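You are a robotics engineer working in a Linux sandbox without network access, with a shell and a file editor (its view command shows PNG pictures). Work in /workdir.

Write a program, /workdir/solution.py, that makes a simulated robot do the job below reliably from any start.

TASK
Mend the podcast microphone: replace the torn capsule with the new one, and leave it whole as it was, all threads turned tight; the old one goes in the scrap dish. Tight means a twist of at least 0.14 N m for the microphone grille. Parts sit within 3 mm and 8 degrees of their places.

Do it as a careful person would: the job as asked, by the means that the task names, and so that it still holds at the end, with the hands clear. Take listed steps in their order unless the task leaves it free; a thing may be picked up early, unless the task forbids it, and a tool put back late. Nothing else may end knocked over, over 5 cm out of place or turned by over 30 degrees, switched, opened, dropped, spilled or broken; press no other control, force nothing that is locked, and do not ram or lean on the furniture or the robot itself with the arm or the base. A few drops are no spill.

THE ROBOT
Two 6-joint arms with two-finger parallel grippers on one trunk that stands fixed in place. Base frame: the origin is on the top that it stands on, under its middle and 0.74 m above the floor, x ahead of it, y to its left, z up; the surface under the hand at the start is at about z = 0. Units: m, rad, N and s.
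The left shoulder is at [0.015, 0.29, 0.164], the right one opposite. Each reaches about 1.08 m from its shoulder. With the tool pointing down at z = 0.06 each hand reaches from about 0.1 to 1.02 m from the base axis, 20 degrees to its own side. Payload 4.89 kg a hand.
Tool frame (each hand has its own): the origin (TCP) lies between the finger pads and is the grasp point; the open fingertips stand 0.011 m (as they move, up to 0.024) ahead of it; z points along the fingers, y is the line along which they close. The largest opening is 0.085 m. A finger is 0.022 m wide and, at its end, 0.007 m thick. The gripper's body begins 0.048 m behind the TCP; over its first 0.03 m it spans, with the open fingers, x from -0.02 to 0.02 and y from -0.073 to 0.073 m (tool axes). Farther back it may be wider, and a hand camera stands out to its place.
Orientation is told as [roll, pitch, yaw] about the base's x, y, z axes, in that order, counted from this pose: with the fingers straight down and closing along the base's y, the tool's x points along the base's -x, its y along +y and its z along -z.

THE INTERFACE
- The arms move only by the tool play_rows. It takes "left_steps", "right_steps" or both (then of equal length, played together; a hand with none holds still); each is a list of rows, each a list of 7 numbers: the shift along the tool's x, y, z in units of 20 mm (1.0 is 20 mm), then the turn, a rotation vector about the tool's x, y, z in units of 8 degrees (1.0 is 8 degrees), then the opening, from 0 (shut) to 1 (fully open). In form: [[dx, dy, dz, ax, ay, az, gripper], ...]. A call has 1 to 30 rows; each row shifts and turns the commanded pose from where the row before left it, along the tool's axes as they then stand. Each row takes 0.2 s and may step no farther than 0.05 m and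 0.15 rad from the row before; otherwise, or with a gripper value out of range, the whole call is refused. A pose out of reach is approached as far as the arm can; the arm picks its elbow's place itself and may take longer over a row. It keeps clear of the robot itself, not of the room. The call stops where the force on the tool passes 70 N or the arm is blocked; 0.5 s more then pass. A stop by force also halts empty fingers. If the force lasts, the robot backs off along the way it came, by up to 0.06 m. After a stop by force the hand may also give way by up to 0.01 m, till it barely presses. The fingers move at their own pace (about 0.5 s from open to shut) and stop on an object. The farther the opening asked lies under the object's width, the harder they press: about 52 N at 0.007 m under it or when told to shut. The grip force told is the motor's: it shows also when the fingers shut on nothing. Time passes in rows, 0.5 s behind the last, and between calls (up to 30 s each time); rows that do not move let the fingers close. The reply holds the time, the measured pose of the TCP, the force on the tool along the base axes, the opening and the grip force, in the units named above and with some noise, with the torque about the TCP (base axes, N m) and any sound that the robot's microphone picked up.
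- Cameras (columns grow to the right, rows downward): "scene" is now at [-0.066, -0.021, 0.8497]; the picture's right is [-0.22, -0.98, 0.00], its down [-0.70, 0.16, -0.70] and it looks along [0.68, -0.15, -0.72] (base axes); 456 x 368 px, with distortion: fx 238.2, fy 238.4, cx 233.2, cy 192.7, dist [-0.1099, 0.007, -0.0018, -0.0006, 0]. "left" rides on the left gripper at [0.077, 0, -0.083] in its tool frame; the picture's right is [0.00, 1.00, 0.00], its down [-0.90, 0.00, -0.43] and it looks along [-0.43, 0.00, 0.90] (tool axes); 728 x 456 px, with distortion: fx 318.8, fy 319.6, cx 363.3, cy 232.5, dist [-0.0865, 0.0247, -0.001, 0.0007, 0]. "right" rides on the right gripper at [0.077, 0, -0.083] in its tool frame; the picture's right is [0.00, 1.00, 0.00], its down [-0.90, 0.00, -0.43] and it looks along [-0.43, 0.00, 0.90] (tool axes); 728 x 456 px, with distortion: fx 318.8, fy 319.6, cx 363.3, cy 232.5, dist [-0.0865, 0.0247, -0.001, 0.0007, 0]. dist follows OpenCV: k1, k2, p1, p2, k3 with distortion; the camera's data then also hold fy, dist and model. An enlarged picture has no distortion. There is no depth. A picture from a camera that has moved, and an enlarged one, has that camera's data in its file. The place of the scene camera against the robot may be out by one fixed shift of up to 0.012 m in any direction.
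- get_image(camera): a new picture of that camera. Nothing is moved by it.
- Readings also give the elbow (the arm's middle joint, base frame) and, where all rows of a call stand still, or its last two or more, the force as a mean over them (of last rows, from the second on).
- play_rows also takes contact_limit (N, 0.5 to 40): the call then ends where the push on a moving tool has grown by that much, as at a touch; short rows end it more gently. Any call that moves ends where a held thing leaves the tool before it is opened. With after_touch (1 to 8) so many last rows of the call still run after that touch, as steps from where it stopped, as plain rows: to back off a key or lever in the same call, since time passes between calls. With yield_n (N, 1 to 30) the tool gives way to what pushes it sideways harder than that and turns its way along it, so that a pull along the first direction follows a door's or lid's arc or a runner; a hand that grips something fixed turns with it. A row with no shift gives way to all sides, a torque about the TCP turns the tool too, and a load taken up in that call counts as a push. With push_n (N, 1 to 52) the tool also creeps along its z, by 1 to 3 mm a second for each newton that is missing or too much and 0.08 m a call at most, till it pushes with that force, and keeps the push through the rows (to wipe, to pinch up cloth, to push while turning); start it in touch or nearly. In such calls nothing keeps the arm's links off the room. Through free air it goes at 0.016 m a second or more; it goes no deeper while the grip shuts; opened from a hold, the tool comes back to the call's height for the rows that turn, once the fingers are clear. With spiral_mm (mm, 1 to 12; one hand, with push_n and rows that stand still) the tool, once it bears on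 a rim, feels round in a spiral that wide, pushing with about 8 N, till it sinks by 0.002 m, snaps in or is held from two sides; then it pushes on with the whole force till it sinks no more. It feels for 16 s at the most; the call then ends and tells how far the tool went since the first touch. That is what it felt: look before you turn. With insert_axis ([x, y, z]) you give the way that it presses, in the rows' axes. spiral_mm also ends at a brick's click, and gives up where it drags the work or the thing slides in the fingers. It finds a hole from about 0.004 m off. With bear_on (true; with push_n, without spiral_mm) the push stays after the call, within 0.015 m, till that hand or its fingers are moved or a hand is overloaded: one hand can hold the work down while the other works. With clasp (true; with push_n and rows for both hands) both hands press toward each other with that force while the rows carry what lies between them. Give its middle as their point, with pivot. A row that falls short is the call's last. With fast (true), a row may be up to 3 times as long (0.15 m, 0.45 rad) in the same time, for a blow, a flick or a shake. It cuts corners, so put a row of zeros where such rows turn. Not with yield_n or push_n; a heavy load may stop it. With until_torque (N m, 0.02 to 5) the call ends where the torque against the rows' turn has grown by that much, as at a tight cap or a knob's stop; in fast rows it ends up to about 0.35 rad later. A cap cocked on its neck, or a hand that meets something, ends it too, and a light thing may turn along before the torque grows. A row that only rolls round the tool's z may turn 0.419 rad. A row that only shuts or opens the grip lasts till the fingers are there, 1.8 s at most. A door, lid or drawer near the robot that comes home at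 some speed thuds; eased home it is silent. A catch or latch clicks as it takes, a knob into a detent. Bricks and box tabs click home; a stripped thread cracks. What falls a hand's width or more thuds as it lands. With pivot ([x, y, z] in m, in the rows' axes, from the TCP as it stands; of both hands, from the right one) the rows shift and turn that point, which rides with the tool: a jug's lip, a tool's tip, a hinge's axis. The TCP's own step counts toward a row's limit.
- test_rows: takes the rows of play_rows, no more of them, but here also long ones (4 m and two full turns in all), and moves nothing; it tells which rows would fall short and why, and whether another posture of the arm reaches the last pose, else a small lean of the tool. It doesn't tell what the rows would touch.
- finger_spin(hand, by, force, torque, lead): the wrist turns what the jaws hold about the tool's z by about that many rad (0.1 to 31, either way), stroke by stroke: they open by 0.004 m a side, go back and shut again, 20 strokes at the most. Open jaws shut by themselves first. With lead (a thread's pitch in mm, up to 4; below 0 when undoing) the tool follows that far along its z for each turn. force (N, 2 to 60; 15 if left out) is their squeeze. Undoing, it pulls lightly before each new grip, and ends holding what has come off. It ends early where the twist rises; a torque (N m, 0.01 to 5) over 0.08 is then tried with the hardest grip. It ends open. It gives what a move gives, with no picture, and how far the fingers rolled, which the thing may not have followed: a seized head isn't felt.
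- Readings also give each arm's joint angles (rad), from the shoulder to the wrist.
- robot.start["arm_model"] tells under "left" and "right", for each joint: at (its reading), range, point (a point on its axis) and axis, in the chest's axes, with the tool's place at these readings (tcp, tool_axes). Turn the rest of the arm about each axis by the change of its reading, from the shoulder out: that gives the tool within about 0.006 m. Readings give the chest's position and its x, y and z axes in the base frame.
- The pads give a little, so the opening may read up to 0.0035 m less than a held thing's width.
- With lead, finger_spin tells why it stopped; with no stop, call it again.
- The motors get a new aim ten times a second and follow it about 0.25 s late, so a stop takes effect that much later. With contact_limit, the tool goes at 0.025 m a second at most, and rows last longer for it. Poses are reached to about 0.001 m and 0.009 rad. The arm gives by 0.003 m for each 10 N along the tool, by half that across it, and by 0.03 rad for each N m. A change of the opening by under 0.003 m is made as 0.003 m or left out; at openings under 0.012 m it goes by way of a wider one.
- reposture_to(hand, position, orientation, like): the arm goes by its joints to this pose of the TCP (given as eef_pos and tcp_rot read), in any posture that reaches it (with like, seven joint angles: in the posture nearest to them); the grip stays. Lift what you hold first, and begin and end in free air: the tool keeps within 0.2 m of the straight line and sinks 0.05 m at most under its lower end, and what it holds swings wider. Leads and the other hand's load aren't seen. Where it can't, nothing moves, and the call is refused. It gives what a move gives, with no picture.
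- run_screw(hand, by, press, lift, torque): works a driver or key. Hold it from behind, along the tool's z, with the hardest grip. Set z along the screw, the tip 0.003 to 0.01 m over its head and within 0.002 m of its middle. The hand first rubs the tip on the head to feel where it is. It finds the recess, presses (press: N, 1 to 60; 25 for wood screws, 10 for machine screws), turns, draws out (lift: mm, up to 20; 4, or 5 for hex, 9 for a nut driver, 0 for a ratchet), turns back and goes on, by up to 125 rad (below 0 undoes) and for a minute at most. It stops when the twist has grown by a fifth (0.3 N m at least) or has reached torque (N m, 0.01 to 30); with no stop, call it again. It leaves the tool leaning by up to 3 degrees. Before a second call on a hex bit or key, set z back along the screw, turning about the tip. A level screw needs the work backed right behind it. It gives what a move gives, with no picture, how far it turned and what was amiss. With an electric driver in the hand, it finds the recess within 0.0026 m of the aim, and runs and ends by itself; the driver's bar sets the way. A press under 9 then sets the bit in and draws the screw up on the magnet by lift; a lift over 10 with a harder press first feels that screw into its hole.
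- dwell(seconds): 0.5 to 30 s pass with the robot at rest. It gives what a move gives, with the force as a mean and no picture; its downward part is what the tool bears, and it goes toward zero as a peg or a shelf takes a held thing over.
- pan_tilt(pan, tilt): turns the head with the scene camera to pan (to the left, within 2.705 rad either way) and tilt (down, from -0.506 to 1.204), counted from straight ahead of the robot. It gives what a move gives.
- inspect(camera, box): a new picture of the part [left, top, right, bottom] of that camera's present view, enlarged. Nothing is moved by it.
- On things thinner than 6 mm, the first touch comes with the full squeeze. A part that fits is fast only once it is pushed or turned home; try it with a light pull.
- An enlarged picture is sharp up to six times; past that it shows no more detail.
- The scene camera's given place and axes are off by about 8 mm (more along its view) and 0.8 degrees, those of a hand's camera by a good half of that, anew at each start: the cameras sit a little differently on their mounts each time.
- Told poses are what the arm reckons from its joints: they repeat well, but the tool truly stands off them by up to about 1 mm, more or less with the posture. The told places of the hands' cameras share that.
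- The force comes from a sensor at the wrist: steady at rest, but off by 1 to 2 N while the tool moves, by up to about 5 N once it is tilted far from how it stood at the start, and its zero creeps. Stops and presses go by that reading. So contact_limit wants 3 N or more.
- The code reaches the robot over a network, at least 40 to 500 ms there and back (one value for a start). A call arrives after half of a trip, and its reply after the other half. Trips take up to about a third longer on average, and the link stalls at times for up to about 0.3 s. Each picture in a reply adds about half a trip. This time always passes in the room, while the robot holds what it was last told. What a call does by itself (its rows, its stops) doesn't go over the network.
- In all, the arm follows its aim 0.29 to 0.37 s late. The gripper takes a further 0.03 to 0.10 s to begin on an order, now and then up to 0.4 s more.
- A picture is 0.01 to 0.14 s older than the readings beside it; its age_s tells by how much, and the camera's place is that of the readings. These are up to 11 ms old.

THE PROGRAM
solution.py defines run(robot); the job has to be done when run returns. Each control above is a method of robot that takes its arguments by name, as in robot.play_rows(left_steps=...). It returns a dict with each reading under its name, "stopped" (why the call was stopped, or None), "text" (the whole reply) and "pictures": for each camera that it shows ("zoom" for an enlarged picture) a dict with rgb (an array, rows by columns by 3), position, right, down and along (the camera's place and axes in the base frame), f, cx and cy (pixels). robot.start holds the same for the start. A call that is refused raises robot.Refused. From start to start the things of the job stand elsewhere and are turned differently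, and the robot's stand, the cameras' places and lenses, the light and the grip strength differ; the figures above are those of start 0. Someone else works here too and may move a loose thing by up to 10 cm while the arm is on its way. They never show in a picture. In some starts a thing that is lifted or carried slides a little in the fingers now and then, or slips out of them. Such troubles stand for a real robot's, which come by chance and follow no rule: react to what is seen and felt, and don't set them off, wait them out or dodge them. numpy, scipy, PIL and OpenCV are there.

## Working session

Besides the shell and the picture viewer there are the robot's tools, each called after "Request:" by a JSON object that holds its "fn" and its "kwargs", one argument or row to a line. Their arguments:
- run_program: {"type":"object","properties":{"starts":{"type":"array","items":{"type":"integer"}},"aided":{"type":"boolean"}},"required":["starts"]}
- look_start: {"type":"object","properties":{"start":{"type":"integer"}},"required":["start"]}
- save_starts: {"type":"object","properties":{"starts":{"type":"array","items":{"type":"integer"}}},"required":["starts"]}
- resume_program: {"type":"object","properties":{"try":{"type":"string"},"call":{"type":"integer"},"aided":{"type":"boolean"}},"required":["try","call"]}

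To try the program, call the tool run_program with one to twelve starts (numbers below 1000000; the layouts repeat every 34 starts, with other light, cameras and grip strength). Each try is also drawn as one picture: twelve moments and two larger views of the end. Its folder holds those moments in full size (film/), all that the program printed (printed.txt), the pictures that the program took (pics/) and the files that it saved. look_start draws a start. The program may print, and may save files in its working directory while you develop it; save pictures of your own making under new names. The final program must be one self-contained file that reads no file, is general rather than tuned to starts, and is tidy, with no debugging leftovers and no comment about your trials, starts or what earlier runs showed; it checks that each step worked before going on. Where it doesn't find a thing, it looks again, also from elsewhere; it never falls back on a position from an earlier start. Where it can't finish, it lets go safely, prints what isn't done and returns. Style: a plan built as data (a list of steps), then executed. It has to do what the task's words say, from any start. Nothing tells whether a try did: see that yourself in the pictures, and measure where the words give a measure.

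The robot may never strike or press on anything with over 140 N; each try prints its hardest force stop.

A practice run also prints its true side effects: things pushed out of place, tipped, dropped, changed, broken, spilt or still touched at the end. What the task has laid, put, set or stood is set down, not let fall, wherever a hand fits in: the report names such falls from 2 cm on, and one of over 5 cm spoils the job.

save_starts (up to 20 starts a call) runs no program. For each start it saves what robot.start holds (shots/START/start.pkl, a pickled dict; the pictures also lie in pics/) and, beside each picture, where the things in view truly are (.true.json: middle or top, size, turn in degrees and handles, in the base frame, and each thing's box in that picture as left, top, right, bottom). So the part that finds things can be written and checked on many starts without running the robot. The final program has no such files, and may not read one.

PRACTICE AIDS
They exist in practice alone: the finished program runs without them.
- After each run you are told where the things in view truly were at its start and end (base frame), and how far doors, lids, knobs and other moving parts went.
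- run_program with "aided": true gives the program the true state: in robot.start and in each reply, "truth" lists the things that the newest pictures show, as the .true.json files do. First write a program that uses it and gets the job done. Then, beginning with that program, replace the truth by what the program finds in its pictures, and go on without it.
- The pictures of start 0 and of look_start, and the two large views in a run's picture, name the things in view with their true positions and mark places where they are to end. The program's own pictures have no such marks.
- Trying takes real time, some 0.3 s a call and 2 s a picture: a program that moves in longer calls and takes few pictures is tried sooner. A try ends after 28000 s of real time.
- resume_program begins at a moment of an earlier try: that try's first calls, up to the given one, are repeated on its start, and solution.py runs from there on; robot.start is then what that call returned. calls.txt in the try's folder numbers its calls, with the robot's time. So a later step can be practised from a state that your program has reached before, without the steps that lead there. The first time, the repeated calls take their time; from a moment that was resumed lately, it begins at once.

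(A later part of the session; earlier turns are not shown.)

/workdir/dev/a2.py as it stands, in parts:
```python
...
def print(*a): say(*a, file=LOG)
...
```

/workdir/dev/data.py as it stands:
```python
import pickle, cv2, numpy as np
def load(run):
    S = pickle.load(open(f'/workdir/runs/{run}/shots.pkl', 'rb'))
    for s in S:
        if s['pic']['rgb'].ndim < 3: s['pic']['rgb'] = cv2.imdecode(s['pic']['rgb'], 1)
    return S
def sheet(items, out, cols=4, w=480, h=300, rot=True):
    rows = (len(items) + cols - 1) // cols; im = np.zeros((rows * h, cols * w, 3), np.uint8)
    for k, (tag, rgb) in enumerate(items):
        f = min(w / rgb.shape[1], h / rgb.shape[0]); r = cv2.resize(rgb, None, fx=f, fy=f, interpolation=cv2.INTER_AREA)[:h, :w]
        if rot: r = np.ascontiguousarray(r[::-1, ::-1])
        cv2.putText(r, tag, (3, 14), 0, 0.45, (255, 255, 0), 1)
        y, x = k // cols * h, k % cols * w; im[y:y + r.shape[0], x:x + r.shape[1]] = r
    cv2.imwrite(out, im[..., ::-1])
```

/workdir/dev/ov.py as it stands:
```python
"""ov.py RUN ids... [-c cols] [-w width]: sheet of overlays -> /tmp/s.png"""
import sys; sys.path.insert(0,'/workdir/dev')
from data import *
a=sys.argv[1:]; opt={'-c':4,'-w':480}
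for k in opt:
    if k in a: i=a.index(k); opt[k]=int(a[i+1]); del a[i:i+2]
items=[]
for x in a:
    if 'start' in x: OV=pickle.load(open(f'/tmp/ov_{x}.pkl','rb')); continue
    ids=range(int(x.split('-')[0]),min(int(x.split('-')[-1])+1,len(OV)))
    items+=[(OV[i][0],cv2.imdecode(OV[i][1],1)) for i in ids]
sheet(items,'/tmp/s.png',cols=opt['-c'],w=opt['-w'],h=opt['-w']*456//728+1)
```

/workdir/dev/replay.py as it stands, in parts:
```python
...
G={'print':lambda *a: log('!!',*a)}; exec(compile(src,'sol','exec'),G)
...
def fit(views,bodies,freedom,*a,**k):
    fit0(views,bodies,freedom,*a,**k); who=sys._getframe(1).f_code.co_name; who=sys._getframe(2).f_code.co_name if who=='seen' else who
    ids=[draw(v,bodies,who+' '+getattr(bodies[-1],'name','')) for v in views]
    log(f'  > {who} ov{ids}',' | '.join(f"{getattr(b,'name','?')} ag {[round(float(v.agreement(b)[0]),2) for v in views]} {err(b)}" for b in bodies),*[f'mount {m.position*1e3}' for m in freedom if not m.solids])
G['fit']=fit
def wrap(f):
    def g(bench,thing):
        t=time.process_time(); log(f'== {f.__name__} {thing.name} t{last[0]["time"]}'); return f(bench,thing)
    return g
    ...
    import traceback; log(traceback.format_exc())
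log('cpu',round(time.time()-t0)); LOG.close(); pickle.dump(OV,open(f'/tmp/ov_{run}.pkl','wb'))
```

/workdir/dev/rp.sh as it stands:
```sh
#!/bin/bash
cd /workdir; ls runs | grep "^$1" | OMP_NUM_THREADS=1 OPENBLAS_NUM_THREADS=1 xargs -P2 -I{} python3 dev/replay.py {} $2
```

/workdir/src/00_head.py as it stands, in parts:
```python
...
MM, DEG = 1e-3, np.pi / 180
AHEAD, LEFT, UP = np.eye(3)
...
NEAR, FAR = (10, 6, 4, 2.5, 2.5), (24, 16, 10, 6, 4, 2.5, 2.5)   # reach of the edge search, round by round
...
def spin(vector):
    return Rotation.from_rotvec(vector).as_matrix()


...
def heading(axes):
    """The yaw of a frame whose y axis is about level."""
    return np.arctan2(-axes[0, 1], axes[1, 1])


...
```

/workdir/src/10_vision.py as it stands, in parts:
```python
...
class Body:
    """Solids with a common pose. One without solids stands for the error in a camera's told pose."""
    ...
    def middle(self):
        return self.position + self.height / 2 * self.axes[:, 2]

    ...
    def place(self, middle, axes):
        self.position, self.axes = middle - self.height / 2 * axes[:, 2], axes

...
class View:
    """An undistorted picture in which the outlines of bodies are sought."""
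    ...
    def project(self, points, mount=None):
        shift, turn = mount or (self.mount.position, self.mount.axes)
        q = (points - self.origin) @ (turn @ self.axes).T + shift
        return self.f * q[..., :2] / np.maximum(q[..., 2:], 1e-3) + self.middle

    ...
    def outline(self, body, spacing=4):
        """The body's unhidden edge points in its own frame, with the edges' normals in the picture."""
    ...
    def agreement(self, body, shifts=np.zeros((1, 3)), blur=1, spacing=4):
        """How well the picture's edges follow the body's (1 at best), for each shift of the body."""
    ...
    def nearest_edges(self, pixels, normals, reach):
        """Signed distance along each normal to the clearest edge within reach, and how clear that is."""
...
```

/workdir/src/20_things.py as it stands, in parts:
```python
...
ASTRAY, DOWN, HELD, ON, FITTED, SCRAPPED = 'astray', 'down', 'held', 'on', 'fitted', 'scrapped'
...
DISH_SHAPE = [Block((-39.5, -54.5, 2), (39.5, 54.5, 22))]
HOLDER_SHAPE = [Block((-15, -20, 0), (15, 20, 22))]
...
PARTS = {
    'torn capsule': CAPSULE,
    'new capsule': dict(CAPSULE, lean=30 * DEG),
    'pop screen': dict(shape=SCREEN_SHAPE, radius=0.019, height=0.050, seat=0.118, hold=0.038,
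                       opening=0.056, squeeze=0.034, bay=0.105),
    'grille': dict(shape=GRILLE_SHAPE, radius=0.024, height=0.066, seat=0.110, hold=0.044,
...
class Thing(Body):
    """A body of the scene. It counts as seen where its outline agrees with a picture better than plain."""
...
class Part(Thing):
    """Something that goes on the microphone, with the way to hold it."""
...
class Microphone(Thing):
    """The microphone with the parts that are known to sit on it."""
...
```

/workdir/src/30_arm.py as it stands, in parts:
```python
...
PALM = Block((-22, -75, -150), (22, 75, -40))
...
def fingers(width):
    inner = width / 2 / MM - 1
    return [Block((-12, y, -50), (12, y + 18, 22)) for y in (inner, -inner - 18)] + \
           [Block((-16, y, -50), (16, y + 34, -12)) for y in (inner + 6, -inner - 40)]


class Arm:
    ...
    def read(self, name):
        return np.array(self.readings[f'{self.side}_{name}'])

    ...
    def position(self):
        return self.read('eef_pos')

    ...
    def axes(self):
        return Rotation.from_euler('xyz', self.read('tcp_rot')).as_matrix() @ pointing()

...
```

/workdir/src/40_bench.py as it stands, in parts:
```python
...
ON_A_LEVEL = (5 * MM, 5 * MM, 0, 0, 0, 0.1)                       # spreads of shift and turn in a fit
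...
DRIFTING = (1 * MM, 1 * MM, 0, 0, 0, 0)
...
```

```bash
cd /workdir; for s in 4 23 6; do echo "#### $s"; awk '/== pick_up new/{f=1} /== pick_up pop/{f=0} f' /tmp/log_022_start$s.txt | grep -v '^   \.' | cut -c1-260 | head -24; done
```

```text
#### 4
== pick_up new capsule t252.3
  > confirm ov[30] new capsule ag [0.72] err [ 1.2 -0.3 -0.5] yaw 2.3/0 tilt 0.0/0
== plug_in new capsule t279.1
  > confirm ov[31] microphone ag [0.89] err [ 0.3 -1.0  0.0] yaw 2.8/2 tilt 0.0/0
  > sight_mic ov[32] microphone ag [0.88] err [ 0.5 -1.0  0.0] yaw 2.6/2 tilt 0.0/0
  > measure ov[33, 34] microphone ag [0.87, 0.74] err [ 0.3 -0.9  0.0] yaw 3.0/2 tilt 0.0/0 | new capsule ag [-0.01, 0.29] err [-2.5 -1.6 -9.2] yaw 3.4/1 tilt 3.0/0 mount [-1.0  6.1  2.1]
  > measure ov[35, 36] microphone ag [0.85, 0.75] err [ 0.6 -1.0  0.0] yaw 3.0/2 tilt 0.0/0 | new capsule ag [0.11, 0.15] err [ 1.6 -0.7 -6.7] yaw 3.2/0 tilt 6.7/3 mount [-1.2  6.1  2.1]
  > measure ov[37, 38] microphone ag [0.86, 0.77] err [ 0.4 -0.9  0.0] yaw 3.0/2 tilt 0.0/0 | new capsule ag [0.11, 0.23] err [ 0.6 -1.0 -7.3] yaw 1.6/0 tilt 1.8/4 mount [-1.1  6.1  2.1]
  > measure ov[39, 40] microphone ag [0.83, 0.76] err [ 0.4 -0.9  0.0] yaw 3.4/2 tilt 0.0/0 | new capsule ag [0.08, 0.29] err [ 0.3 -0.7 -8.8] yaw 2.3/1 tilt 3.9/3 mount [-1.1  6.1  2.1]
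  > measure ov[41, 42] microphone ag [0.83, 0.76] err [ 0.2 -0.8  0.0] yaw 2.7/2 tilt 0.0/0 | new capsule ag [-0.04, 0.21] err [ 1.2 -1.1 -9.4] yaw 3.7/2 tilt 1.0/3 mount [-0.9  6.1  2.1]
  > measure ov[43, 44] microphone ag [0.92, 0.78] err [-0.1 -0.8  0.0] yaw 1.8/2 tilt 0.0/0 | new capsule ag [0.62, 0.53] err [-0.1 -0.7 -0.3] yaw 1.9/2 tilt 0.4/0 mount [-0.5  6.1  2.1]
#### 23
== pick_up new capsule t277.9
  > confirm ov[30] new capsule ag [0.69] err [ 2.3  0.5 -0.5] yaw -1.9/0 tilt 0.0/0
== plug_in new capsule t309.4
  > confirm ov[31] microphone ag [0.91] err [ 1.1 -0.1  0.0] yaw 2.5/1 tilt 0.0/0
  > sight_mic ov[32] microphone ag [0.88] err [ 1.4 -0.0  0.0] yaw 4.0/1 tilt 0.0/0
  > measure ov[33, 34] microphone ag [0.89, 0.74] err [1.5 0.0 0.0] yaw 2.4/1 tilt 0.0/0 | new capsule ag [0.59, 0.43] err [2.3 1.2 0.2] yaw 4.9/5 tilt 4.2/2 mount [-4.2 -2.4  1.4]
  > measure ov[35, 36] microphone ag [0.77, 0.71] err [ 1.8 -0.0  0.0] yaw 1.6/1 tilt 0.0/0 | new capsule ag [0.63, 0.4] err [2.2 1.4 0.3] yaw 2.3/3 tilt 0.9/5 mount [-4.6 -2.3  1.4]
  > measure ov[37, 38] microphone ag [0.92, 0.72] err [1.0 0.3 0.0] yaw 1.8/1 tilt 0.0/0 | new capsule ag [0.63, 0.47] err [0.9 0.3 0.2] yaw 1.8/3 tilt 0.4/0 mount [-4.1 -2.3  1.4]
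#### 6
== pick_up new capsule t275.9
  > confirm ov[31] new capsule ag [0.67] err [-0.4  0.3 -0.5] yaw -0.4/0 tilt 0.0/0
== plug_in new capsule t305.1
  > confirm ov[32] microphone ag [0.92] err [-0.1  0.0  0.0] yaw 1.9/1 tilt 0.0/0
  > sight_mic ov[33] microphone ag [0.9] err [0.1 0.1 0.0] yaw 1.5/1 tilt 0.0/0
  > measure ov[34, 35] microphone ag [0.87, 0.75] err [0.0 0.1 0.0] yaw 1.9/1 tilt 0.0/0 | new capsule ag [0.66, 0.27] err [ 0.7  0.2 -0.1] yaw 1.1/2 tilt 5.2/0 mount [2.2 2.0 0.8]
  > measure ov[36, 37] microphone ag [0.86, 0.76] err [0.4 0.1 0.0] yaw 2.4/1 tilt 0.0/0 | new capsule ag [0.71, 0.38] err [-1.5 -0.1  0.3] yaw 0.7/2 tilt 7.5/5 mount [1.8 2.1 0.8]
  > measure ov[38, 39] microphone ag [0.85, 0.76] err [0.1 0.3 0.0] yaw 1.8/1 tilt 0.0/0 | new capsule ag [0.69, 0.31] err [0.2 0.3 0.2] yaw 1.7/4 tilt 6.2/3 mount [2.1 2.1 0.8]
  > measure ov[40, 41] microphone ag [0.85, 0.76] err [0.1 0.3 0.0] yaw 2.2/1 tilt 0.0/0 | new capsule ag [0.44, 0.3] err [-1.8  0.2 -0.3] yaw 1.5/4 tilt 7.2/3 mount [2.1 2.1 0.8]
  > measure ov[42, 43] microphone ag [0.85, 0.76] err [0.4 0.2 0.0] yaw 1.7/1 tilt 0.0/0 | new capsule ag [0.37, 0.41] err [-1.6  0.3  0.1] yaw 2.5/5 tilt 2.5/4 mount [1.9 2.1 0.8]
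!! Setback in the step "plug in the new capsule": the new capsule does not go on.
== plug_in new capsule t343.5
  > confirm ov[44] microphone ag [0.92] err [-0.3  0.2  0.0] yaw 1.8/1 tilt 0.0/0
  > sight_mic ov[45] microphone ag [0.91] err [-0.1  0.3  0.0] yaw 1.5/1 tilt 0.0/0
  > measure ov[46, 47] microphone ag [0.92, 0.76] err [-0.2  0.2  0.0] yaw 1.6/1 tilt 0.0/0 | new capsule ag [0.66, 0.46] err [ 0.4 -0.3 -0.4] yaw 1.8/4 tilt 10.8/6 mount [2.4 2.0 0.8]
  > measure ov[48, 49] microphone ag [0.85, 0.76] err [-0.0  0.1  0.0] yaw 1.6/1 tilt 0.0/0 | new capsule ag [0.44, 0.34] err [-1.2  0.2 -0.7] yaw 1.4/4 tilt 6.9/5 mount [2.3 2.0 0.8]
  > measure ov[50, 51] microphone ag [0.85, 0.76] err [-0.0  0.0  0.0] yaw 1.7/1 tilt 0.0/0 | new capsule ag [0.71, 0.38] err [-0.3 -0.6  1.0] yaw 0.7/4 tilt 3.0/3 mount [2.3 2.0 0.8]
  > measure ov[52, 53] microphone ag [0.86, 0.76] err [ 0.4 -0.0  0.0] yaw 1.2/1 tilt 0.0/0 | new capsule ag [0.74, 0.34] err [-1.0 -0.6  1.3] yaw 1.6/5 tilt 1.4/1 mount [1.9 2.0 0.8]
!! Setback in the step "plug in the new capsule": the new capsule does not go on.
== plug_in new capsule t371.4
  > confirm ov[54] microphone ag [0.92] err [-0.2  0.0  0.0] yaw 1.1/1 tilt 0.0/0
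  > sight_mic ov[55] microphone ag [0.9] err [-0.0  0.1  0.0] yaw 1.2/1 tilt 0.0/0
  > measure ov[56, 57] microphone ag [0.88, 0.75] err [-0.2 -0.1  0.0] yaw 1.4/1 tilt 0.0/0 | new capsule ag [0.25, 0.53] err [ 0.3  0.0 -0.6] yaw 2.0/5 tilt 4.5/8 mount [2.4 2.0 0.8]
  > measure ov[58, 59] microphone ag [0.86, 0.76] err [0.3 0.1 0.0] yaw 1.2/1 tilt 0.0/0 | new capsule ag [0.29, 0.43] err [-0.9 -0.1  0.5] yaw 0.7/4 tilt 7.4/9 mount [2.0 2.1 0.8]
```

```bash
cd /workdir; python3 dev/ov.py 022_start6 31 33 34 35 36 37 -c 3 -w 640
```

```text
(no output)
```

View /tmp/s.png

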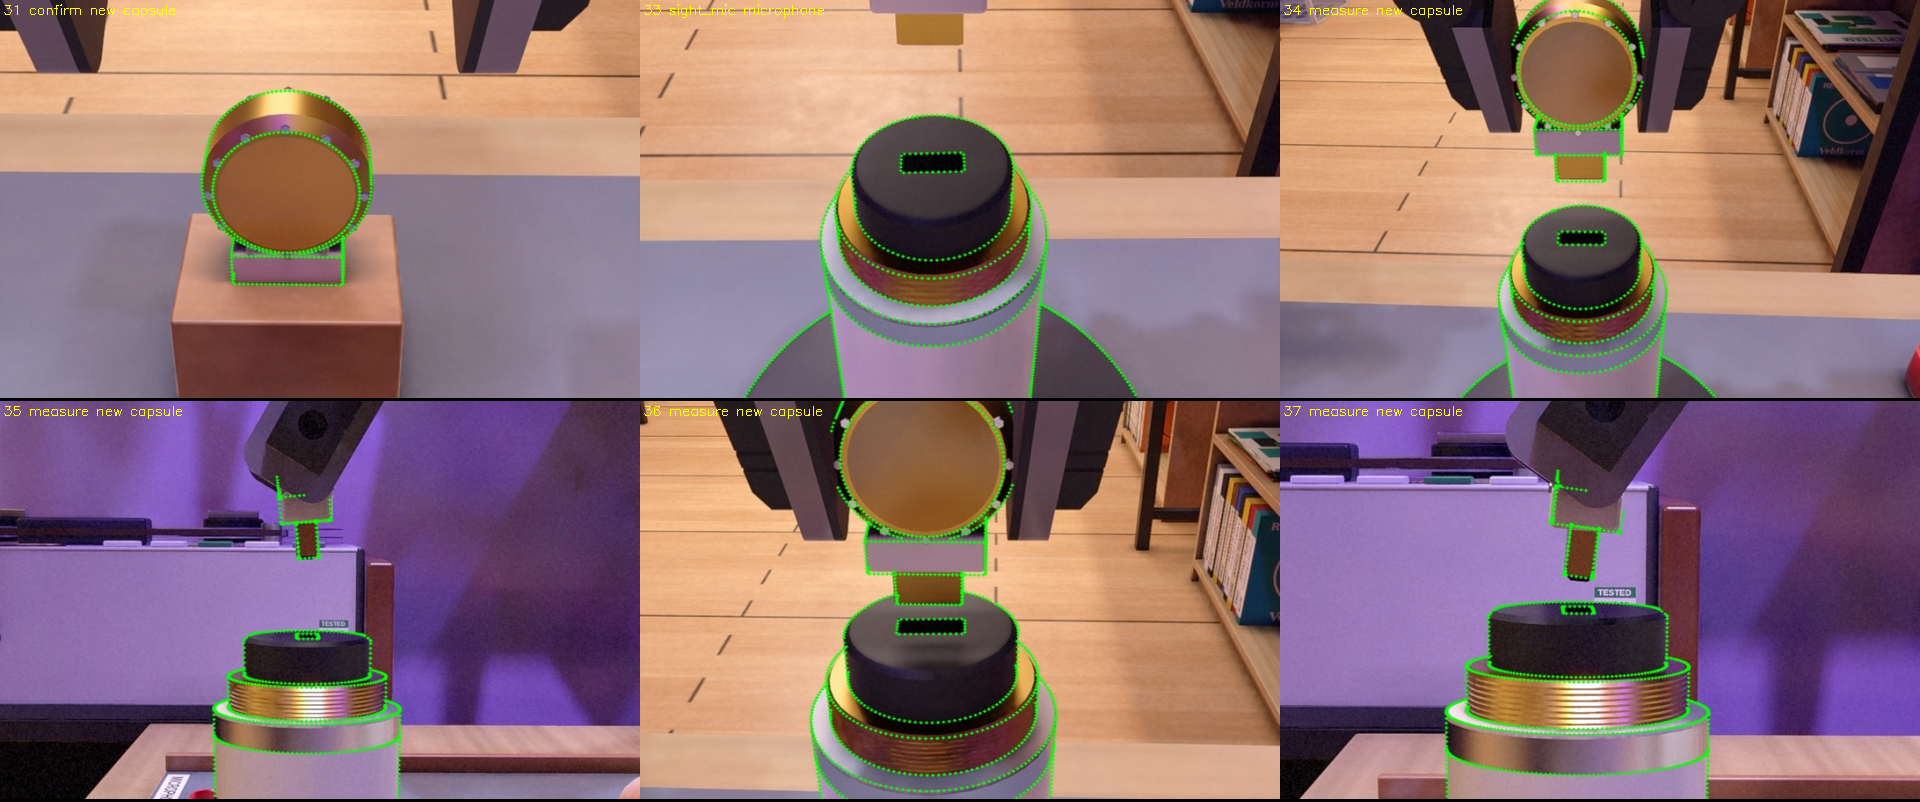

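```bash
cd /workdir; for s in 4 23 6 12; do echo "#### $s"; awk '/== find_spare/{f=1} /== pull_off/{f=0} /== unplug torn/{f=1} /== scrap/{f=0} f' /tmp/log_022_start$s.txt | grep -v '^   \.' | cut -c1-200 | head -12; done; python3 - <<'E'
import json,glob
ys={}
for f in sorted(glob.glob('/workdir/shots/*/pics/*scene*.true.json')+glob.glob('/workdir/shots/*/*scene*.true.json')):
    T=json.load(open(f)); T=T if isinstance(T,list) else T.get('things',T)
    for t in T:
        if t['name'] in('new capsule','podcast microphone','scrap dish') or 'holder' in t['name']: ys.setdefault(t['name'],[]).append(t.get('yaw'))
print(ys)
E
```

```text
#### 4
== find_spare new capsule t39.5
  > discover ov[7] holder ag [0.5] [618.0 185.1  10.0]
== unplug torn capsule t199.3
  > confirm ov[24] microphone ag [0.85] err [0.2 0.1 0.0] yaw 0.1/1 tilt 0.0/0
  > sight_mic ov[25] microphone ag [0.82] err [0.4 0.2 0.0] yaw 2.1/1 tilt 0.0/0
  > confirm ov[26] microphone ag [0.81] err [ 0.1 -0.2  0.0] yaw 1.3/1 tilt 0.0/0
  > sight_mic ov[27] microphone ag [0.81] err [ 0.3 -0.0  0.0] yaw 2.8/1 tilt 0.0/0
#### 23
== find_spare new capsule t46.2
  > discover ov[7] holder ag [0.5] [619.3 135.1  10.0]
== unplug torn capsule t221.1
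  > confirm ov[24] microphone ag [0.85] err [0.1 0.7 0.0] yaw 1.0/0 tilt 0.0/0
  > sight_mic ov[25] microphone ag [0.84] err [0.3 0.7 0.0] yaw 2.4/0 tilt 0.0/0
  > confirm ov[26] microphone ag [0.83] err [-0.2  0.7  0.0] yaw 0.7/1 tilt 0.0/0
  > sight_mic ov[27] microphone ag [0.84] err [0.1 0.8 0.0] yaw 2.3/1 tilt 0.0/0
#### 6
== find_spare new capsule t44.3
  > discover ov[7] holder ag [0.52] [618.3  84.7  10.0]
== unplug torn capsule t217.9
  > confirm ov[25] microphone ag [0.86] err [-0.4  0.0  0.0] yaw 0.6/0 tilt 0.0/0
  > sight_mic ov[26] microphone ag [0.84] err [-0.2  0.1  0.0] yaw -1.1/0 tilt 0.0/0
  > confirm ov[27] microphone ag [0.84] err [-0.2  0.5  0.0] yaw 1.3/1 tilt 0.0/0
  > sight_mic ov[28] microphone ag [0.84] err [-0.0  0.5  0.0] yaw 1.7/1 tilt 0.0/0
#### 12
== find_spare new capsule t41.8
  > discover ov[7] holder ag [0.54] [619.9 234.6  10.0]
== unplug torn capsule t212.1
  > confirm ov[24] microphone ag [0.87] err [0.7 0.4 0.0] yaw 1.8/1 tilt 0.0/0
  > sight_mic ov[25] microphone ag [0.85] err [0.9 0.4 0.0] yaw 2.5/1 tilt 0.0/0
  > confirm ov[26] microphone ag [0.83] err [0.4 0.8 0.0] yaw 2.0/1 tilt 0.0/0
  > sight_mic ov[27] microphone ag [0.83] err [0.5 0.9 0.0] yaw 1.8/1 tilt 0.0/0
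{'new capsule': [90.0, 90.0, 90.0, 90.0, 90.0, 90.0, 90.0, 90.0, 90.0, 90.0, 90.0, 90.0, 90.0, 90.0, 90.0, 90.0, 90.0, 90.0, 90.0, 90.0, 90.0, 90.0, 90.0, 90.0, 90.0, 90.0, 90.0, 90.0, 90.0, 90.0, 90.0, 90.0, 90.0, 90.0], 'scrap dish': [90.0, 90.0, 90.0, 90.0, 90.0, 90.0, 90.0, 90.0, 90.0, 90.0, 90.0, 90.0, 90.0, 90.0, 90.0, 90.0, 90.0, 90.0, 90.0, 90.0, 90.0, 90.0, 90.0, 90.0, 90.0, 90.0, 90.0, 90.0, 90.0, 90.0, 90.0, 90.0, 90.0, 90.0, 90.0, 90.0, 90.0, 90.0, 90.0, 90.0, 90.0, 90.0, 90.0, 90.0, 90.0, 90.0, 90.0, 90.0, 90.0, 90.0, 90.0, 90.0, 90.0, 90.0, 90.0, 90.0, 90.0, 90.0, 90.0, 90.0, 90.0, 90.0, 90.0, 90.0, 90.0, 90.0, 90.0], 'podcast microphone': [90.0, 90.0, 90.0, 90.0, 90.0, 90.0, 90.0, 90.0, 90.0, 90.0, 90.0, 90.0, 90.0, 90.0, 90.0, 90.0, 90.0, 90.0, 90.0, 90.0, 90.0, 90.0, 90.0, 90.0, 90.0, 90.0, 90.0, 90.0, 90.0, 90.0, 90.0, 90.0, 90.0, 90.0]}
```

```bash
cd /workdir; python3 dev/ov.py 022_start23 24 25 27 32 -c 2 -w 900
```

```text
(no output)
```

View /tmp/s.png

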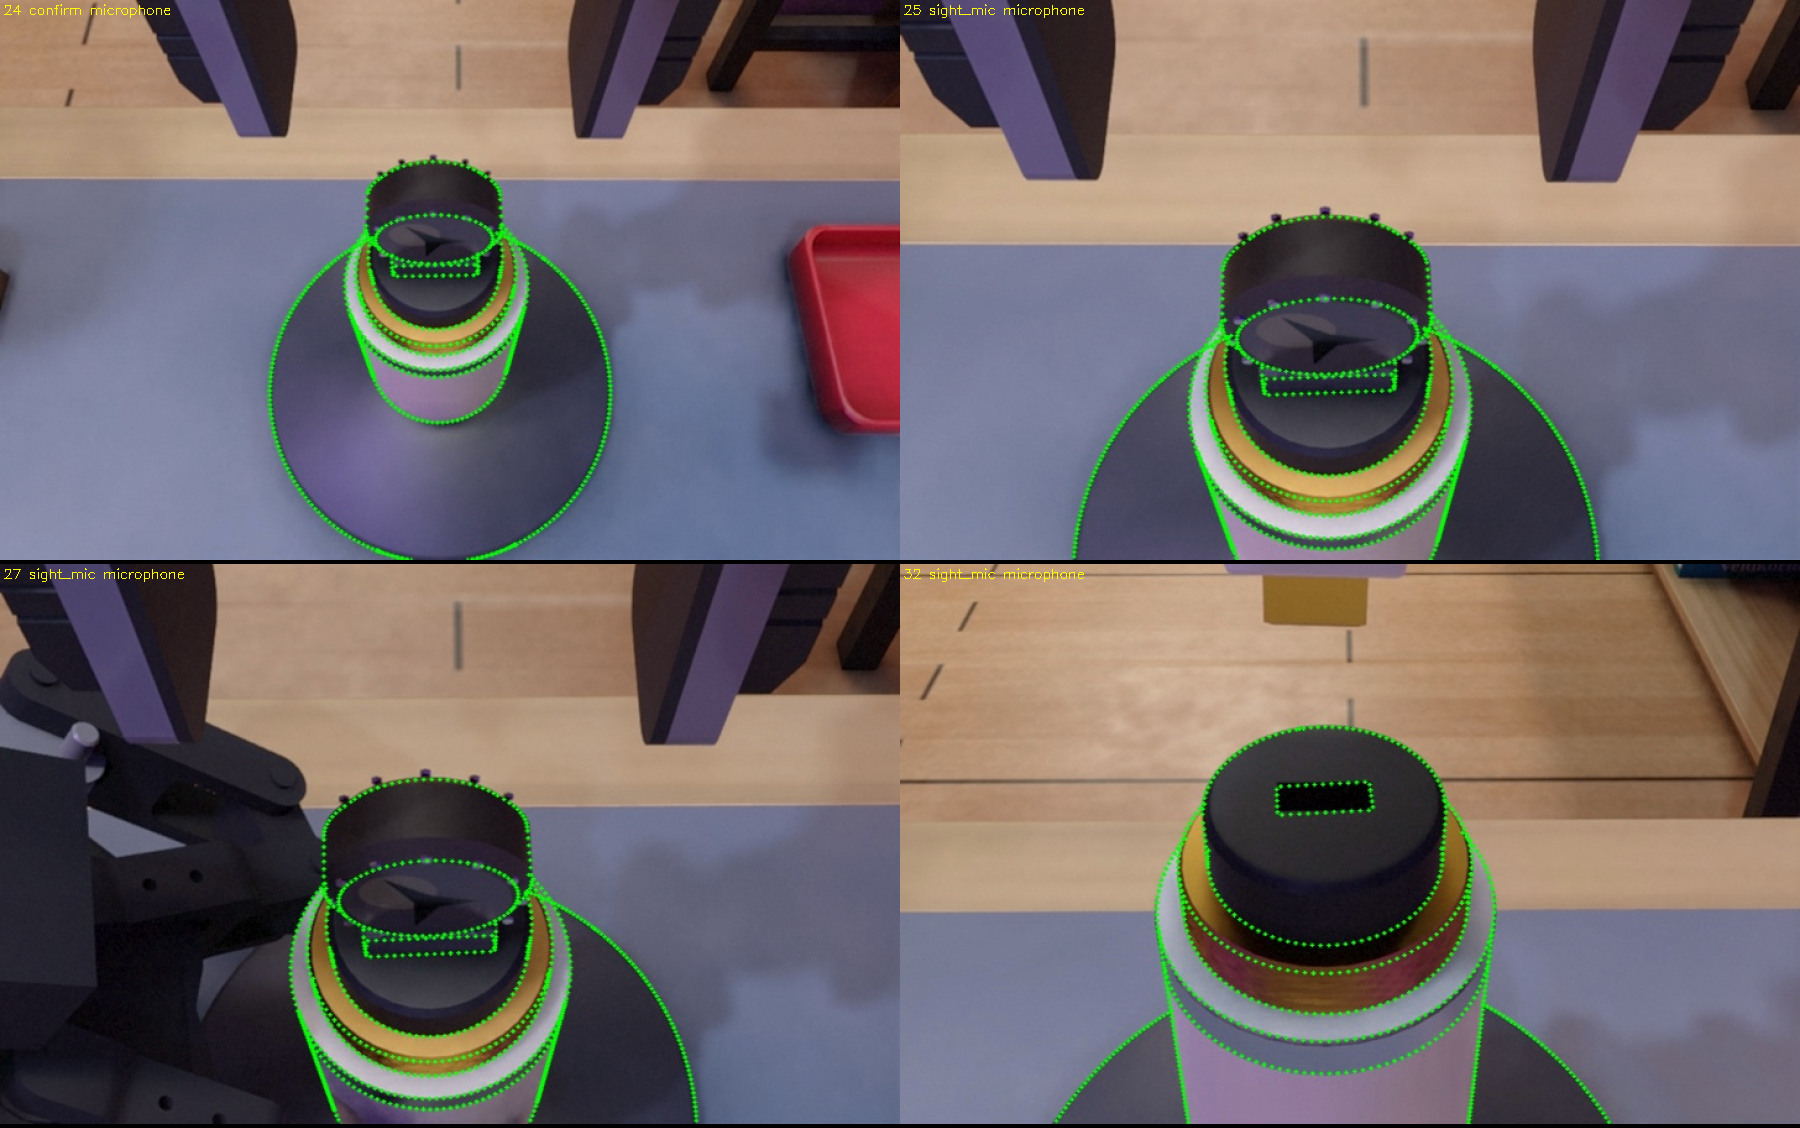

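```bash
cd /workdir; python3 - <<'E'
s=open('dev/replay.py').read()
s=s.replace("def wrap(f):","""VIEWS=[]; view0=G['Bench'].view
def view(bench,arm,*a,**k):
    v=view0(bench,arm,*a,**k); import copy
    st=[]; f=sys._getframe(1)
    while f and f.f_code.co_name!='carry_out':
        if f.f_code.co_name not in('g','<genexpr>','<listcomp>'): st.append(f.f_code.co_name)
        f=f.f_back
    VIEWS.append(dict(who=st,side=arm.side,pic=dict(rgb=cv2.imencode('.png',v.rgb)[1],position=v.origin,right=v.axes[0],down=v.axes[1],along=v.axes[2],f=v.f,cx=v.middle[0],cy=v.middle[1]),
        mount=(arm.mount.position.copy(),arm.mount.axes.copy()),arms={x.side:(x.position,x.axes,x.width) for x in (bench.hand,bench.helper)},
        things={n:(t.position.copy(),t.axes.copy(),t.state) for n,t in bench.things.items()},stack=[p.name for p in bench.mic.stack],truth=copy.deepcopy(truth),ov=len(OV)))
    return v
G['Bench'].view=view
def wrap(f):""")
s=s.replace("pickle.dump(OV,","pickle.dump(VIEWS,open(f'/tmp/views_{run}.pkl','wb')); pickle.dump(OV,")
open('dev/replay.py','w').write(s)
E
cat > dev/scene.py <<'E'
"""rebuilds recorded views with the current source: recs(run), scene(rec) -> things, mic ; mkview(rec, things, mic)"""
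import sys, glob, time; sys.path.insert(0,'/workdir/dev')
from data import *
for f in sorted(glob.glob('/workdir/src/*.py')): exec(open(f).read())
np.set_printoptions(precision=1,suppress=True,linewidth=200,floatmode='fixed')
NAME={'torn capsule':'torn capsule','new capsule':'new capsule','pop screen':'inner pop screen','grille':'microphone grille','foam':'foam windscreen','microphone':'podcast microphone','dish':'scrap dish'}
def recs(run): return pickle.load(open(f'/tmp/views_{run}.pkl','rb'))
def scene(r):
    T={n:Part(n,**d) for n,d in PARTS.items()}
    mic=Microphone([T[n] for n in r['stack']]); T['microphone']=mic
    T['dish']=Thing('dish', DISH_SHAPE, radius=0.068, height=0.022); T['holder']=Thing('holder', HOLDER_SHAPE, radius=0.025, height=0.022)
    for n,(p,a,s) in r['things'].items(): T[n].position,T[n].axes,T[n].state=p,a,s
    return T,mic
def mkview(r,T,mic,mount=None):
    solid=[t for t in T.values() if t.state!=ASTRAY and t.name!='dish' and t not in mic.stack]
    g=[Body([PALM,*fingers(w)],p,a) for p,a,w in r['arms'].values()]
    return View({**r['pic'],'rgb':cv2.imdecode(r['pic']['rgb'],1)},mount or Body((),*r['mount']),g+solid)
def err(b,r):
    t=r['truth'].get(NAME.get(b.name,''))
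    if not t: return f"{b.position*1e3} yaw {heading(b.axes)/DEG:.1f}"
    c=b.middle if b.name!='microphone' else b.position+[0,0,0.064]
    return f"{(c-t['centre'])*1e3} yaw {heading(b.axes)/DEG:.1f}/{t['yaw']-90:.0f} tilt {b.tilt/DEG:.1f}/{t['tilt']}"
def draw(view,bodies,scale=1.0):
    im=cv2.resize(view.rgb,None,fx=scale,fy=scale,interpolation=cv2.INTER_CUBIC); im=(255*(im/255.)**0.6).astype(np.uint8)
    for b in bodies:
        l,n=view.outline(b,5)
        for u,v in (view.project(l@b.axes.T+b.position)+0.5)*scale-0.5:
            if abs(u)<5000 and abs(v)<5000: cv2.circle(im,(int(round(u*16)),int(round(v*16))),14,(0,255,0),-1,cv2.LINE_AA,4)
    return im
E
time dev/rp.sh 022; cat > /tmp/t1.py <<'E'
exec(open('/workdir/dev/scene.py').read())
R=recs('022_start23'); r=[x for x in R if x['ov']==32][0]; print(r['who'])
T,mic=scene(r); v=mkview(r,T,mic); v.screens.remove(mic)
fit([v],[mic],{mic:(5*MM,5*MM,0,0,0,0)})
a0=mic.axes
for y in (-10,-5,-2,0,2,5,10):
    key=Body(mic.solids[1:],mic.position,spin(y*DEG*UP),height=2*mic.height)
    ag=v.agreement(key)[0]
    mic.axes=key.axes; fit([v],[mic],{mic:ON_A_LEVEL}); y1=heading(mic.axes)/DEG
    fit([v],[key],{key:(MM,MM,0,0,0,1)}); 
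    print(y,round(ag,2),round(y1,1),round(heading(key.axes)/DEG,1))
l,n=v.outline(key); px=v.project(l@key.axes.T+key.position); o,w=v.nearest_edges(px,n,4); print(len(l),o,w)
c=px.mean(0).astype(int); im=draw(v,[key],6)[(c[1]-30)*6:(c[1]+30)*6,(c[0]-60)*6:(c[0]+60)*6]; cv2.imwrite('/tmp/s.png',im[::-1,::-1,::-1])
E
python3 /tmp/t1.py
```

```text
['sight_mic', 'line_up', 'set_on', 'plug_in']
-10 0.48 -8.7 0.7
-5 0.68 -4.4 0.7
-2 0.75 -2.9 0.7
0 0.76 0.1 0.7
2 0.77 3.5 0.7
5 0.71 5.1 0.7
10 0.52 8.6 0.7
54 [-0.0 -0.1 -0.1 -0.1 -0.2 -0.3 -0.3 -0.3 -0.2 -0.3 -0.2 -0.1 -0.1 -0.1 -0.2 -0.4 -0.1 -0.1 -0.1 -0.8 -0.5 -0.4 -0.3 -0.2 -0.1 -0.1 -0.3  0.3  0.1  0.1  0.2  0.4  0.4  0.3  0.3 -0.1 -0.1  0.1  0.3
  0.3  0.4  0.4  0.3  0.3  0.3  0.2  0.2  0.2  0.1  0.0  0.1  0.0 -0.0 -0.0] [1.0 1.0 1.0 1.0 1.0 1.0 1.0 1.0 1.0 1.0 1.0 1.0 1.0 1.0 1.0 1.0 1.0 1.0 1.0 1.0 1.0 1.0 1.0 1.0 1.0 1.0 1.0 1.0 1.0 1.0 1.0 1.0 1.0 1.0 1.0 1.0 1.0 1.0 1.0 1.0 1.0 1.0 1.0 1.0 1.0 1.0 1.0 1.0 1.0
 1.0 1.0 1.0 1.0 1.0]
real	2m19.196s
user	4m12.141s
sys	0m1.976s
```

View /tmp/s.png

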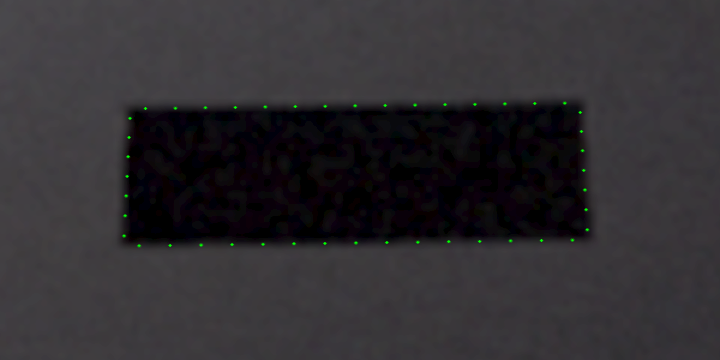

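```bash
cd /workdir; cat > /tmp/t1.py <<'E'
exec(open('/workdir/dev/scene.py').read())
R=recs('022_start23'); r=[x for x in R if x['ov']==32][0]; print(r['who'])
T,mic=scene(r); v=mkview(r,T,mic); v.screens.remove(mic)
fit([v],[mic],{mic:(5*MM,5*MM,0,0,0,0)})
mic.axes=spin(-10*DEG*UP)
l,n=v.outline(mic); P=lambda A:(v.project(l@A.T+mic.position)*n).sum(1)
s=(P(spin(1e-4*UP)@mic.axes)-P(mic.axes))/1e-4
top=abs(l[:,2]-0.128)<1e-6; slot=top&(np.hypot(l[:,0],l[:,1])<0.008)
print(len(l),slot.sum(),(s[slot]**2).sum()/9,(s[~slot]**2).sum()/9)
i=np.argsort(-abs(s*~slot))[:8]; print(l[i]*1e3,s[i])
E
python3 /tmp/t1.py
```

```text
['sight_mic', 'line_up', 'set_on', 'plug_in']
1313 40 847.7305246873818 0.024012160192678267
[[-64.1 -10.6   9.1]
 [-64.3  -9.7   9.1]
 [-64.0 -11.4   9.1]
 [-64.4  -8.8   9.1]
 [-63.8 -12.3   9.1]
 [-64.5  -7.9   9.1]
 [-63.7 -13.2   9.1]
 [-64.6  -7.1   9.1]] [0.0 0.0 0.0 0.0 0.0 0.0 0.0 0.0]
```

```bash
cd /workdir; cat > /tmp/t1.py <<'E'
exec(open('/workdir/dev/scene.py').read())
R=recs('022_start23'); r=[x for x in R if x['ov']==32][0]; print(r['who'])
T,mic=scene(r); v=mkview(r,T,mic); v.screens.remove(mic)
fit([v],[mic],{mic:(5*MM,5*MM,0,0,0,0)})
mic.axes=spin(-10*DEG*UP)
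for reach in NEAR:
    l,n=v.outline(mic); slot=(abs(l[:,2]-0.128)<1e-6)&(np.hypot(l[:,0],l[:,1])<0.008)
    o,w=v.nearest_edges(v.project(l@mic.axes.T+mic.position)[slot],n[slot],reach); print(o)
    fit([v],[mic],{mic:ON_A_LEVEL},[reach]); print(reach,heading(mic.axes)/DEG)
E
python3 /tmp/t1.py
```

```text
['sight_mic', 'line_up', 'set_on', 'plug_in']
[-6.4 -5.6 -4.9 -4.3 -3.5 -2.7 -1.8 -1.2 -0.3  0.3  0.7  1.8  2.4  3.0 -4.5 -2.1 -1.8 -0.6  0.7  1.7 -1.8 -0.6  0.5  1.4  2.1 -2.3 -6.2 -5.6 -4.9 -3.9 -3.1 -2.6 -1.8 -1.2 -0.5  0.2  0.7  1.4  2.1
  2.6]
10 -3.880869147602745
[-3.9 -3.6 -3.3 -3.0 -2.7 -2.4 -1.9 -1.7 -1.2 -1.0 -0.7 -0.7 -0.1  0.2 -1.8 -1.2 -0.9 -0.3  0.3  0.8 -0.8 -0.5  0.1  0.7  0.9  1.1 -3.7 -3.4 -2.8 -2.5 -2.1 -1.8 -1.5 -1.3 -1.0 -0.7 -0.5 -0.3  0.0
  0.2]
6 -3.065935613432158
[-3.5 -3.3 -3.0 -2.9 -2.5 -2.4 -1.9 -1.7 -1.2 -1.1 -1.1 -0.7 -0.5 -0.1 -1.2 -1.2 -0.8 -0.3  0.3  0.6 -0.6 -0.4  0.1  0.5  0.8  0.9 -3.4 -3.0 -2.8 -2.2 -2.0 -1.7 -1.5 -1.3 -1.1 -0.9 -0.7 -0.5 -0.3
 -0.1]
4 -3.1706271443697154
[  0.7   2.0 -27.1  -3.0  -2.5  -2.3  -1.9  -1.7  -1.2  -1.1  -0.9  -0.8  -0.3  -0.1  -1.6  -1.2  -0.8  -0.3   0.3   0.6  -0.7  -0.5   0.1   0.5   0.8   0.9   1.5   1.6   2.1  -2.2  -2.0  -1.7  -1.5
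  -1.3  -1.0  -0.8  -0.6  -0.4  -0.2  -0.0]
2.5 -3.512690291654024
[ 0.6  1.8 -6.4 -3.4 -2.5 -2.3 -1.8 -1.6 -1.2 -1.0 -0.7 -0.7 -0.1  0.0 -1.8 -1.2 -0.8 -0.3  0.3  0.8 -0.8 -0.4  0.1  0.7  0.9  1.0  1.5  1.5  2.1 -2.2 -2.0 -1.7 -1.5 -1.2 -1.0 -0.7 -0.6 -0.3 -0.0
  0.1]
2.5 -3.705797042166102
```

```bash
cd /workdir; cat > /tmp/t2.py <<'E'
exec(open('/workdir/dev/scene.py').read())
ims=[]
for run in ('022_start4','022_start23','022_start6','022_start12'):
    R=recs(run); ids=[i for i,r in enumerate(R) if r['who'][:1]==['measure'] and 'plug_in' in r['who'] and r['side']=='right'][:2]
    for i in ids:
        out=[]
        for tilt in (-6,0,6):
            T,mic=scene(R[i]); own,side=mkview(R[i],T,mic),mkview(R[i+1],T,mic); c=T['new capsule']
            t=R[i+1]['truth']['new capsule']
            c.place(np.array(t['centre'])+[0.001,0.0005,0.001],spin(tilt*DEG*LEFT)@spin((t['yaw']-90)*DEG*UP))
            fit([own,side],[mic,c],{mic:(5*MM,5*MM,0,0,0,0),c:(3*MM,3*MM,3*MM,3*DEG,15*DEG,0),side.mount:DRIFTING})
            out.append(f"{err(c,R[i+1])} p{np.arcsin(c.axes[0,2])/DEG:.1f} ag {own.agreement(c)[0]:.2f} {side.agreement(c)[0]:.2f}")
        print(run,err(mic,R[i+1]),*out,sep='\n    ')
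        p=side.project(c.position+0.008*UP).astype(int); ims.append((run,draw(side,[c],3)[max(p[1]-60,0)*3:(p[1]+60)*3,(p[0]-60)*3:(p[0]+60)*3]))
sheet(ims,'/tmp/s.png',cols=4,w=400,h=400)
E
python3 /tmp/t2.py
```

```text
022_start4
    [ 0.3 -0.9  0.0] yaw 2.6/2 tilt 0.0/0
    [ 2.0 -0.2  0.4] yaw 1.1/1 tilt 2.0/0 p-0.0 ag 0.64 0.23
    [ 2.2 -0.5  0.3] yaw 1.1/1 tilt 5.3/0 p5.2 ag 0.68 0.29
    [ 2.3 -0.4  0.3] yaw 1.0/1 tilt 5.9/0 p5.9 ag 0.67 0.27
022_start4
    [ 0.6 -1.0  0.0] yaw 3.0/2 tilt 0.0/0
    [ 1.2 -0.0 -0.1] yaw 0.0/0 tilt 3.1/3 p-3.1 ag 0.64 0.38
    [ 2.2 -0.1  0.4] yaw -0.0/0 tilt 0.6/3 p-0.3 ag 0.67 0.29
    [ 1.0 -0.1  0.5] yaw -0.0/0 tilt 5.2/3 p5.2 ag 0.55 0.35
022_start23
    [1.5 0.0 0.0] yaw 4.0/1 tilt 0.0/0
    [2.1 0.5 0.3] yaw 5.0/5 tilt 3.5/2 p-3.4 ag 0.66 0.25
    [1.4 0.6 0.1] yaw 5.0/5 tilt 1.5/2 p1.2 ag 0.57 0.46
    [1.4 0.6 0.1] yaw 5.0/5 tilt 1.7/2 p1.5 ag 0.58 0.45
022_start23
    [ 1.8 -0.0  0.0] yaw 2.4/1 tilt 0.0/0
    [0.7 0.6 0.5] yaw 3.0/3 tilt 5.2/5 p-4.9 ag 0.66 0.35
    [1.2 1.1 0.9] yaw 3.0/3 tilt 3.0/5 p-2.9 ag 0.69 0.39
    [1.7 0.5 0.5] yaw 3.0/3 tilt 7.5/5 p7.1 ag 0.57 0.17
022_start6
    [0.1 0.1 0.0] yaw 1.5/1 tilt 0.0/0
    [1.2 0.5 0.2] yaw 2.0/2 tilt 7.6/0 p-7.5 ag 0.66 0.22
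    [ 0.5  0.2 -0.0] yaw 2.0/2 tilt 4.8/0 p4.7 ag 0.64 0.34
    [ 0.7  0.1 -0.2] yaw 2.0/2 tilt 5.9/0 p5.8 ag 0.62 0.41
022_start6
    [0.4 0.1 0.0] yaw 1.9/1 tilt 0.0/0
    [1.5 0.1 0.1] yaw 2.0/2 tilt 6.5/5 p-6.5 ag 0.69 -0.11
    [-0.1  0.0  0.5] yaw 2.0/2 tilt 3.2/5 p-3.1 ag 0.72 0.37
    [0.1 0.1 0.7] yaw 2.0/2 tilt 0.7/5 p-0.7 ag 0.68 0.28
022_start12
    [0.8 0.7 0.0] yaw 1.2/1 tilt 0.0/0
    [ 1.5 -0.0  0.2] yaw 4.0/4 tilt 0.6/0 p0.5 ag 0.71 0.45
    [ 1.5 -0.0  0.2] yaw 4.0/4 tilt 0.7/0 p0.7 ag 0.71 0.45
    [ 1.5 -0.0  0.2] yaw 4.0/4 tilt 0.8/0 p0.8 ag 0.71 0.45
022_start12
    [1.2 0.7 0.0] yaw 1.4/1 tilt 0.0/0
    [1.2 0.9 0.7] yaw 4.0/4 tilt 3.5/4 p-3.5 ag 0.72 0.48
    [1.2 0.8 0.8] yaw 4.0/4 tilt 3.4/4 p-3.4 ag 0.74 0.48
    [1.1 0.6 0.5] yaw 4.0/4 tilt 3.8/4 p3.6 ag 0.62 0.10
```

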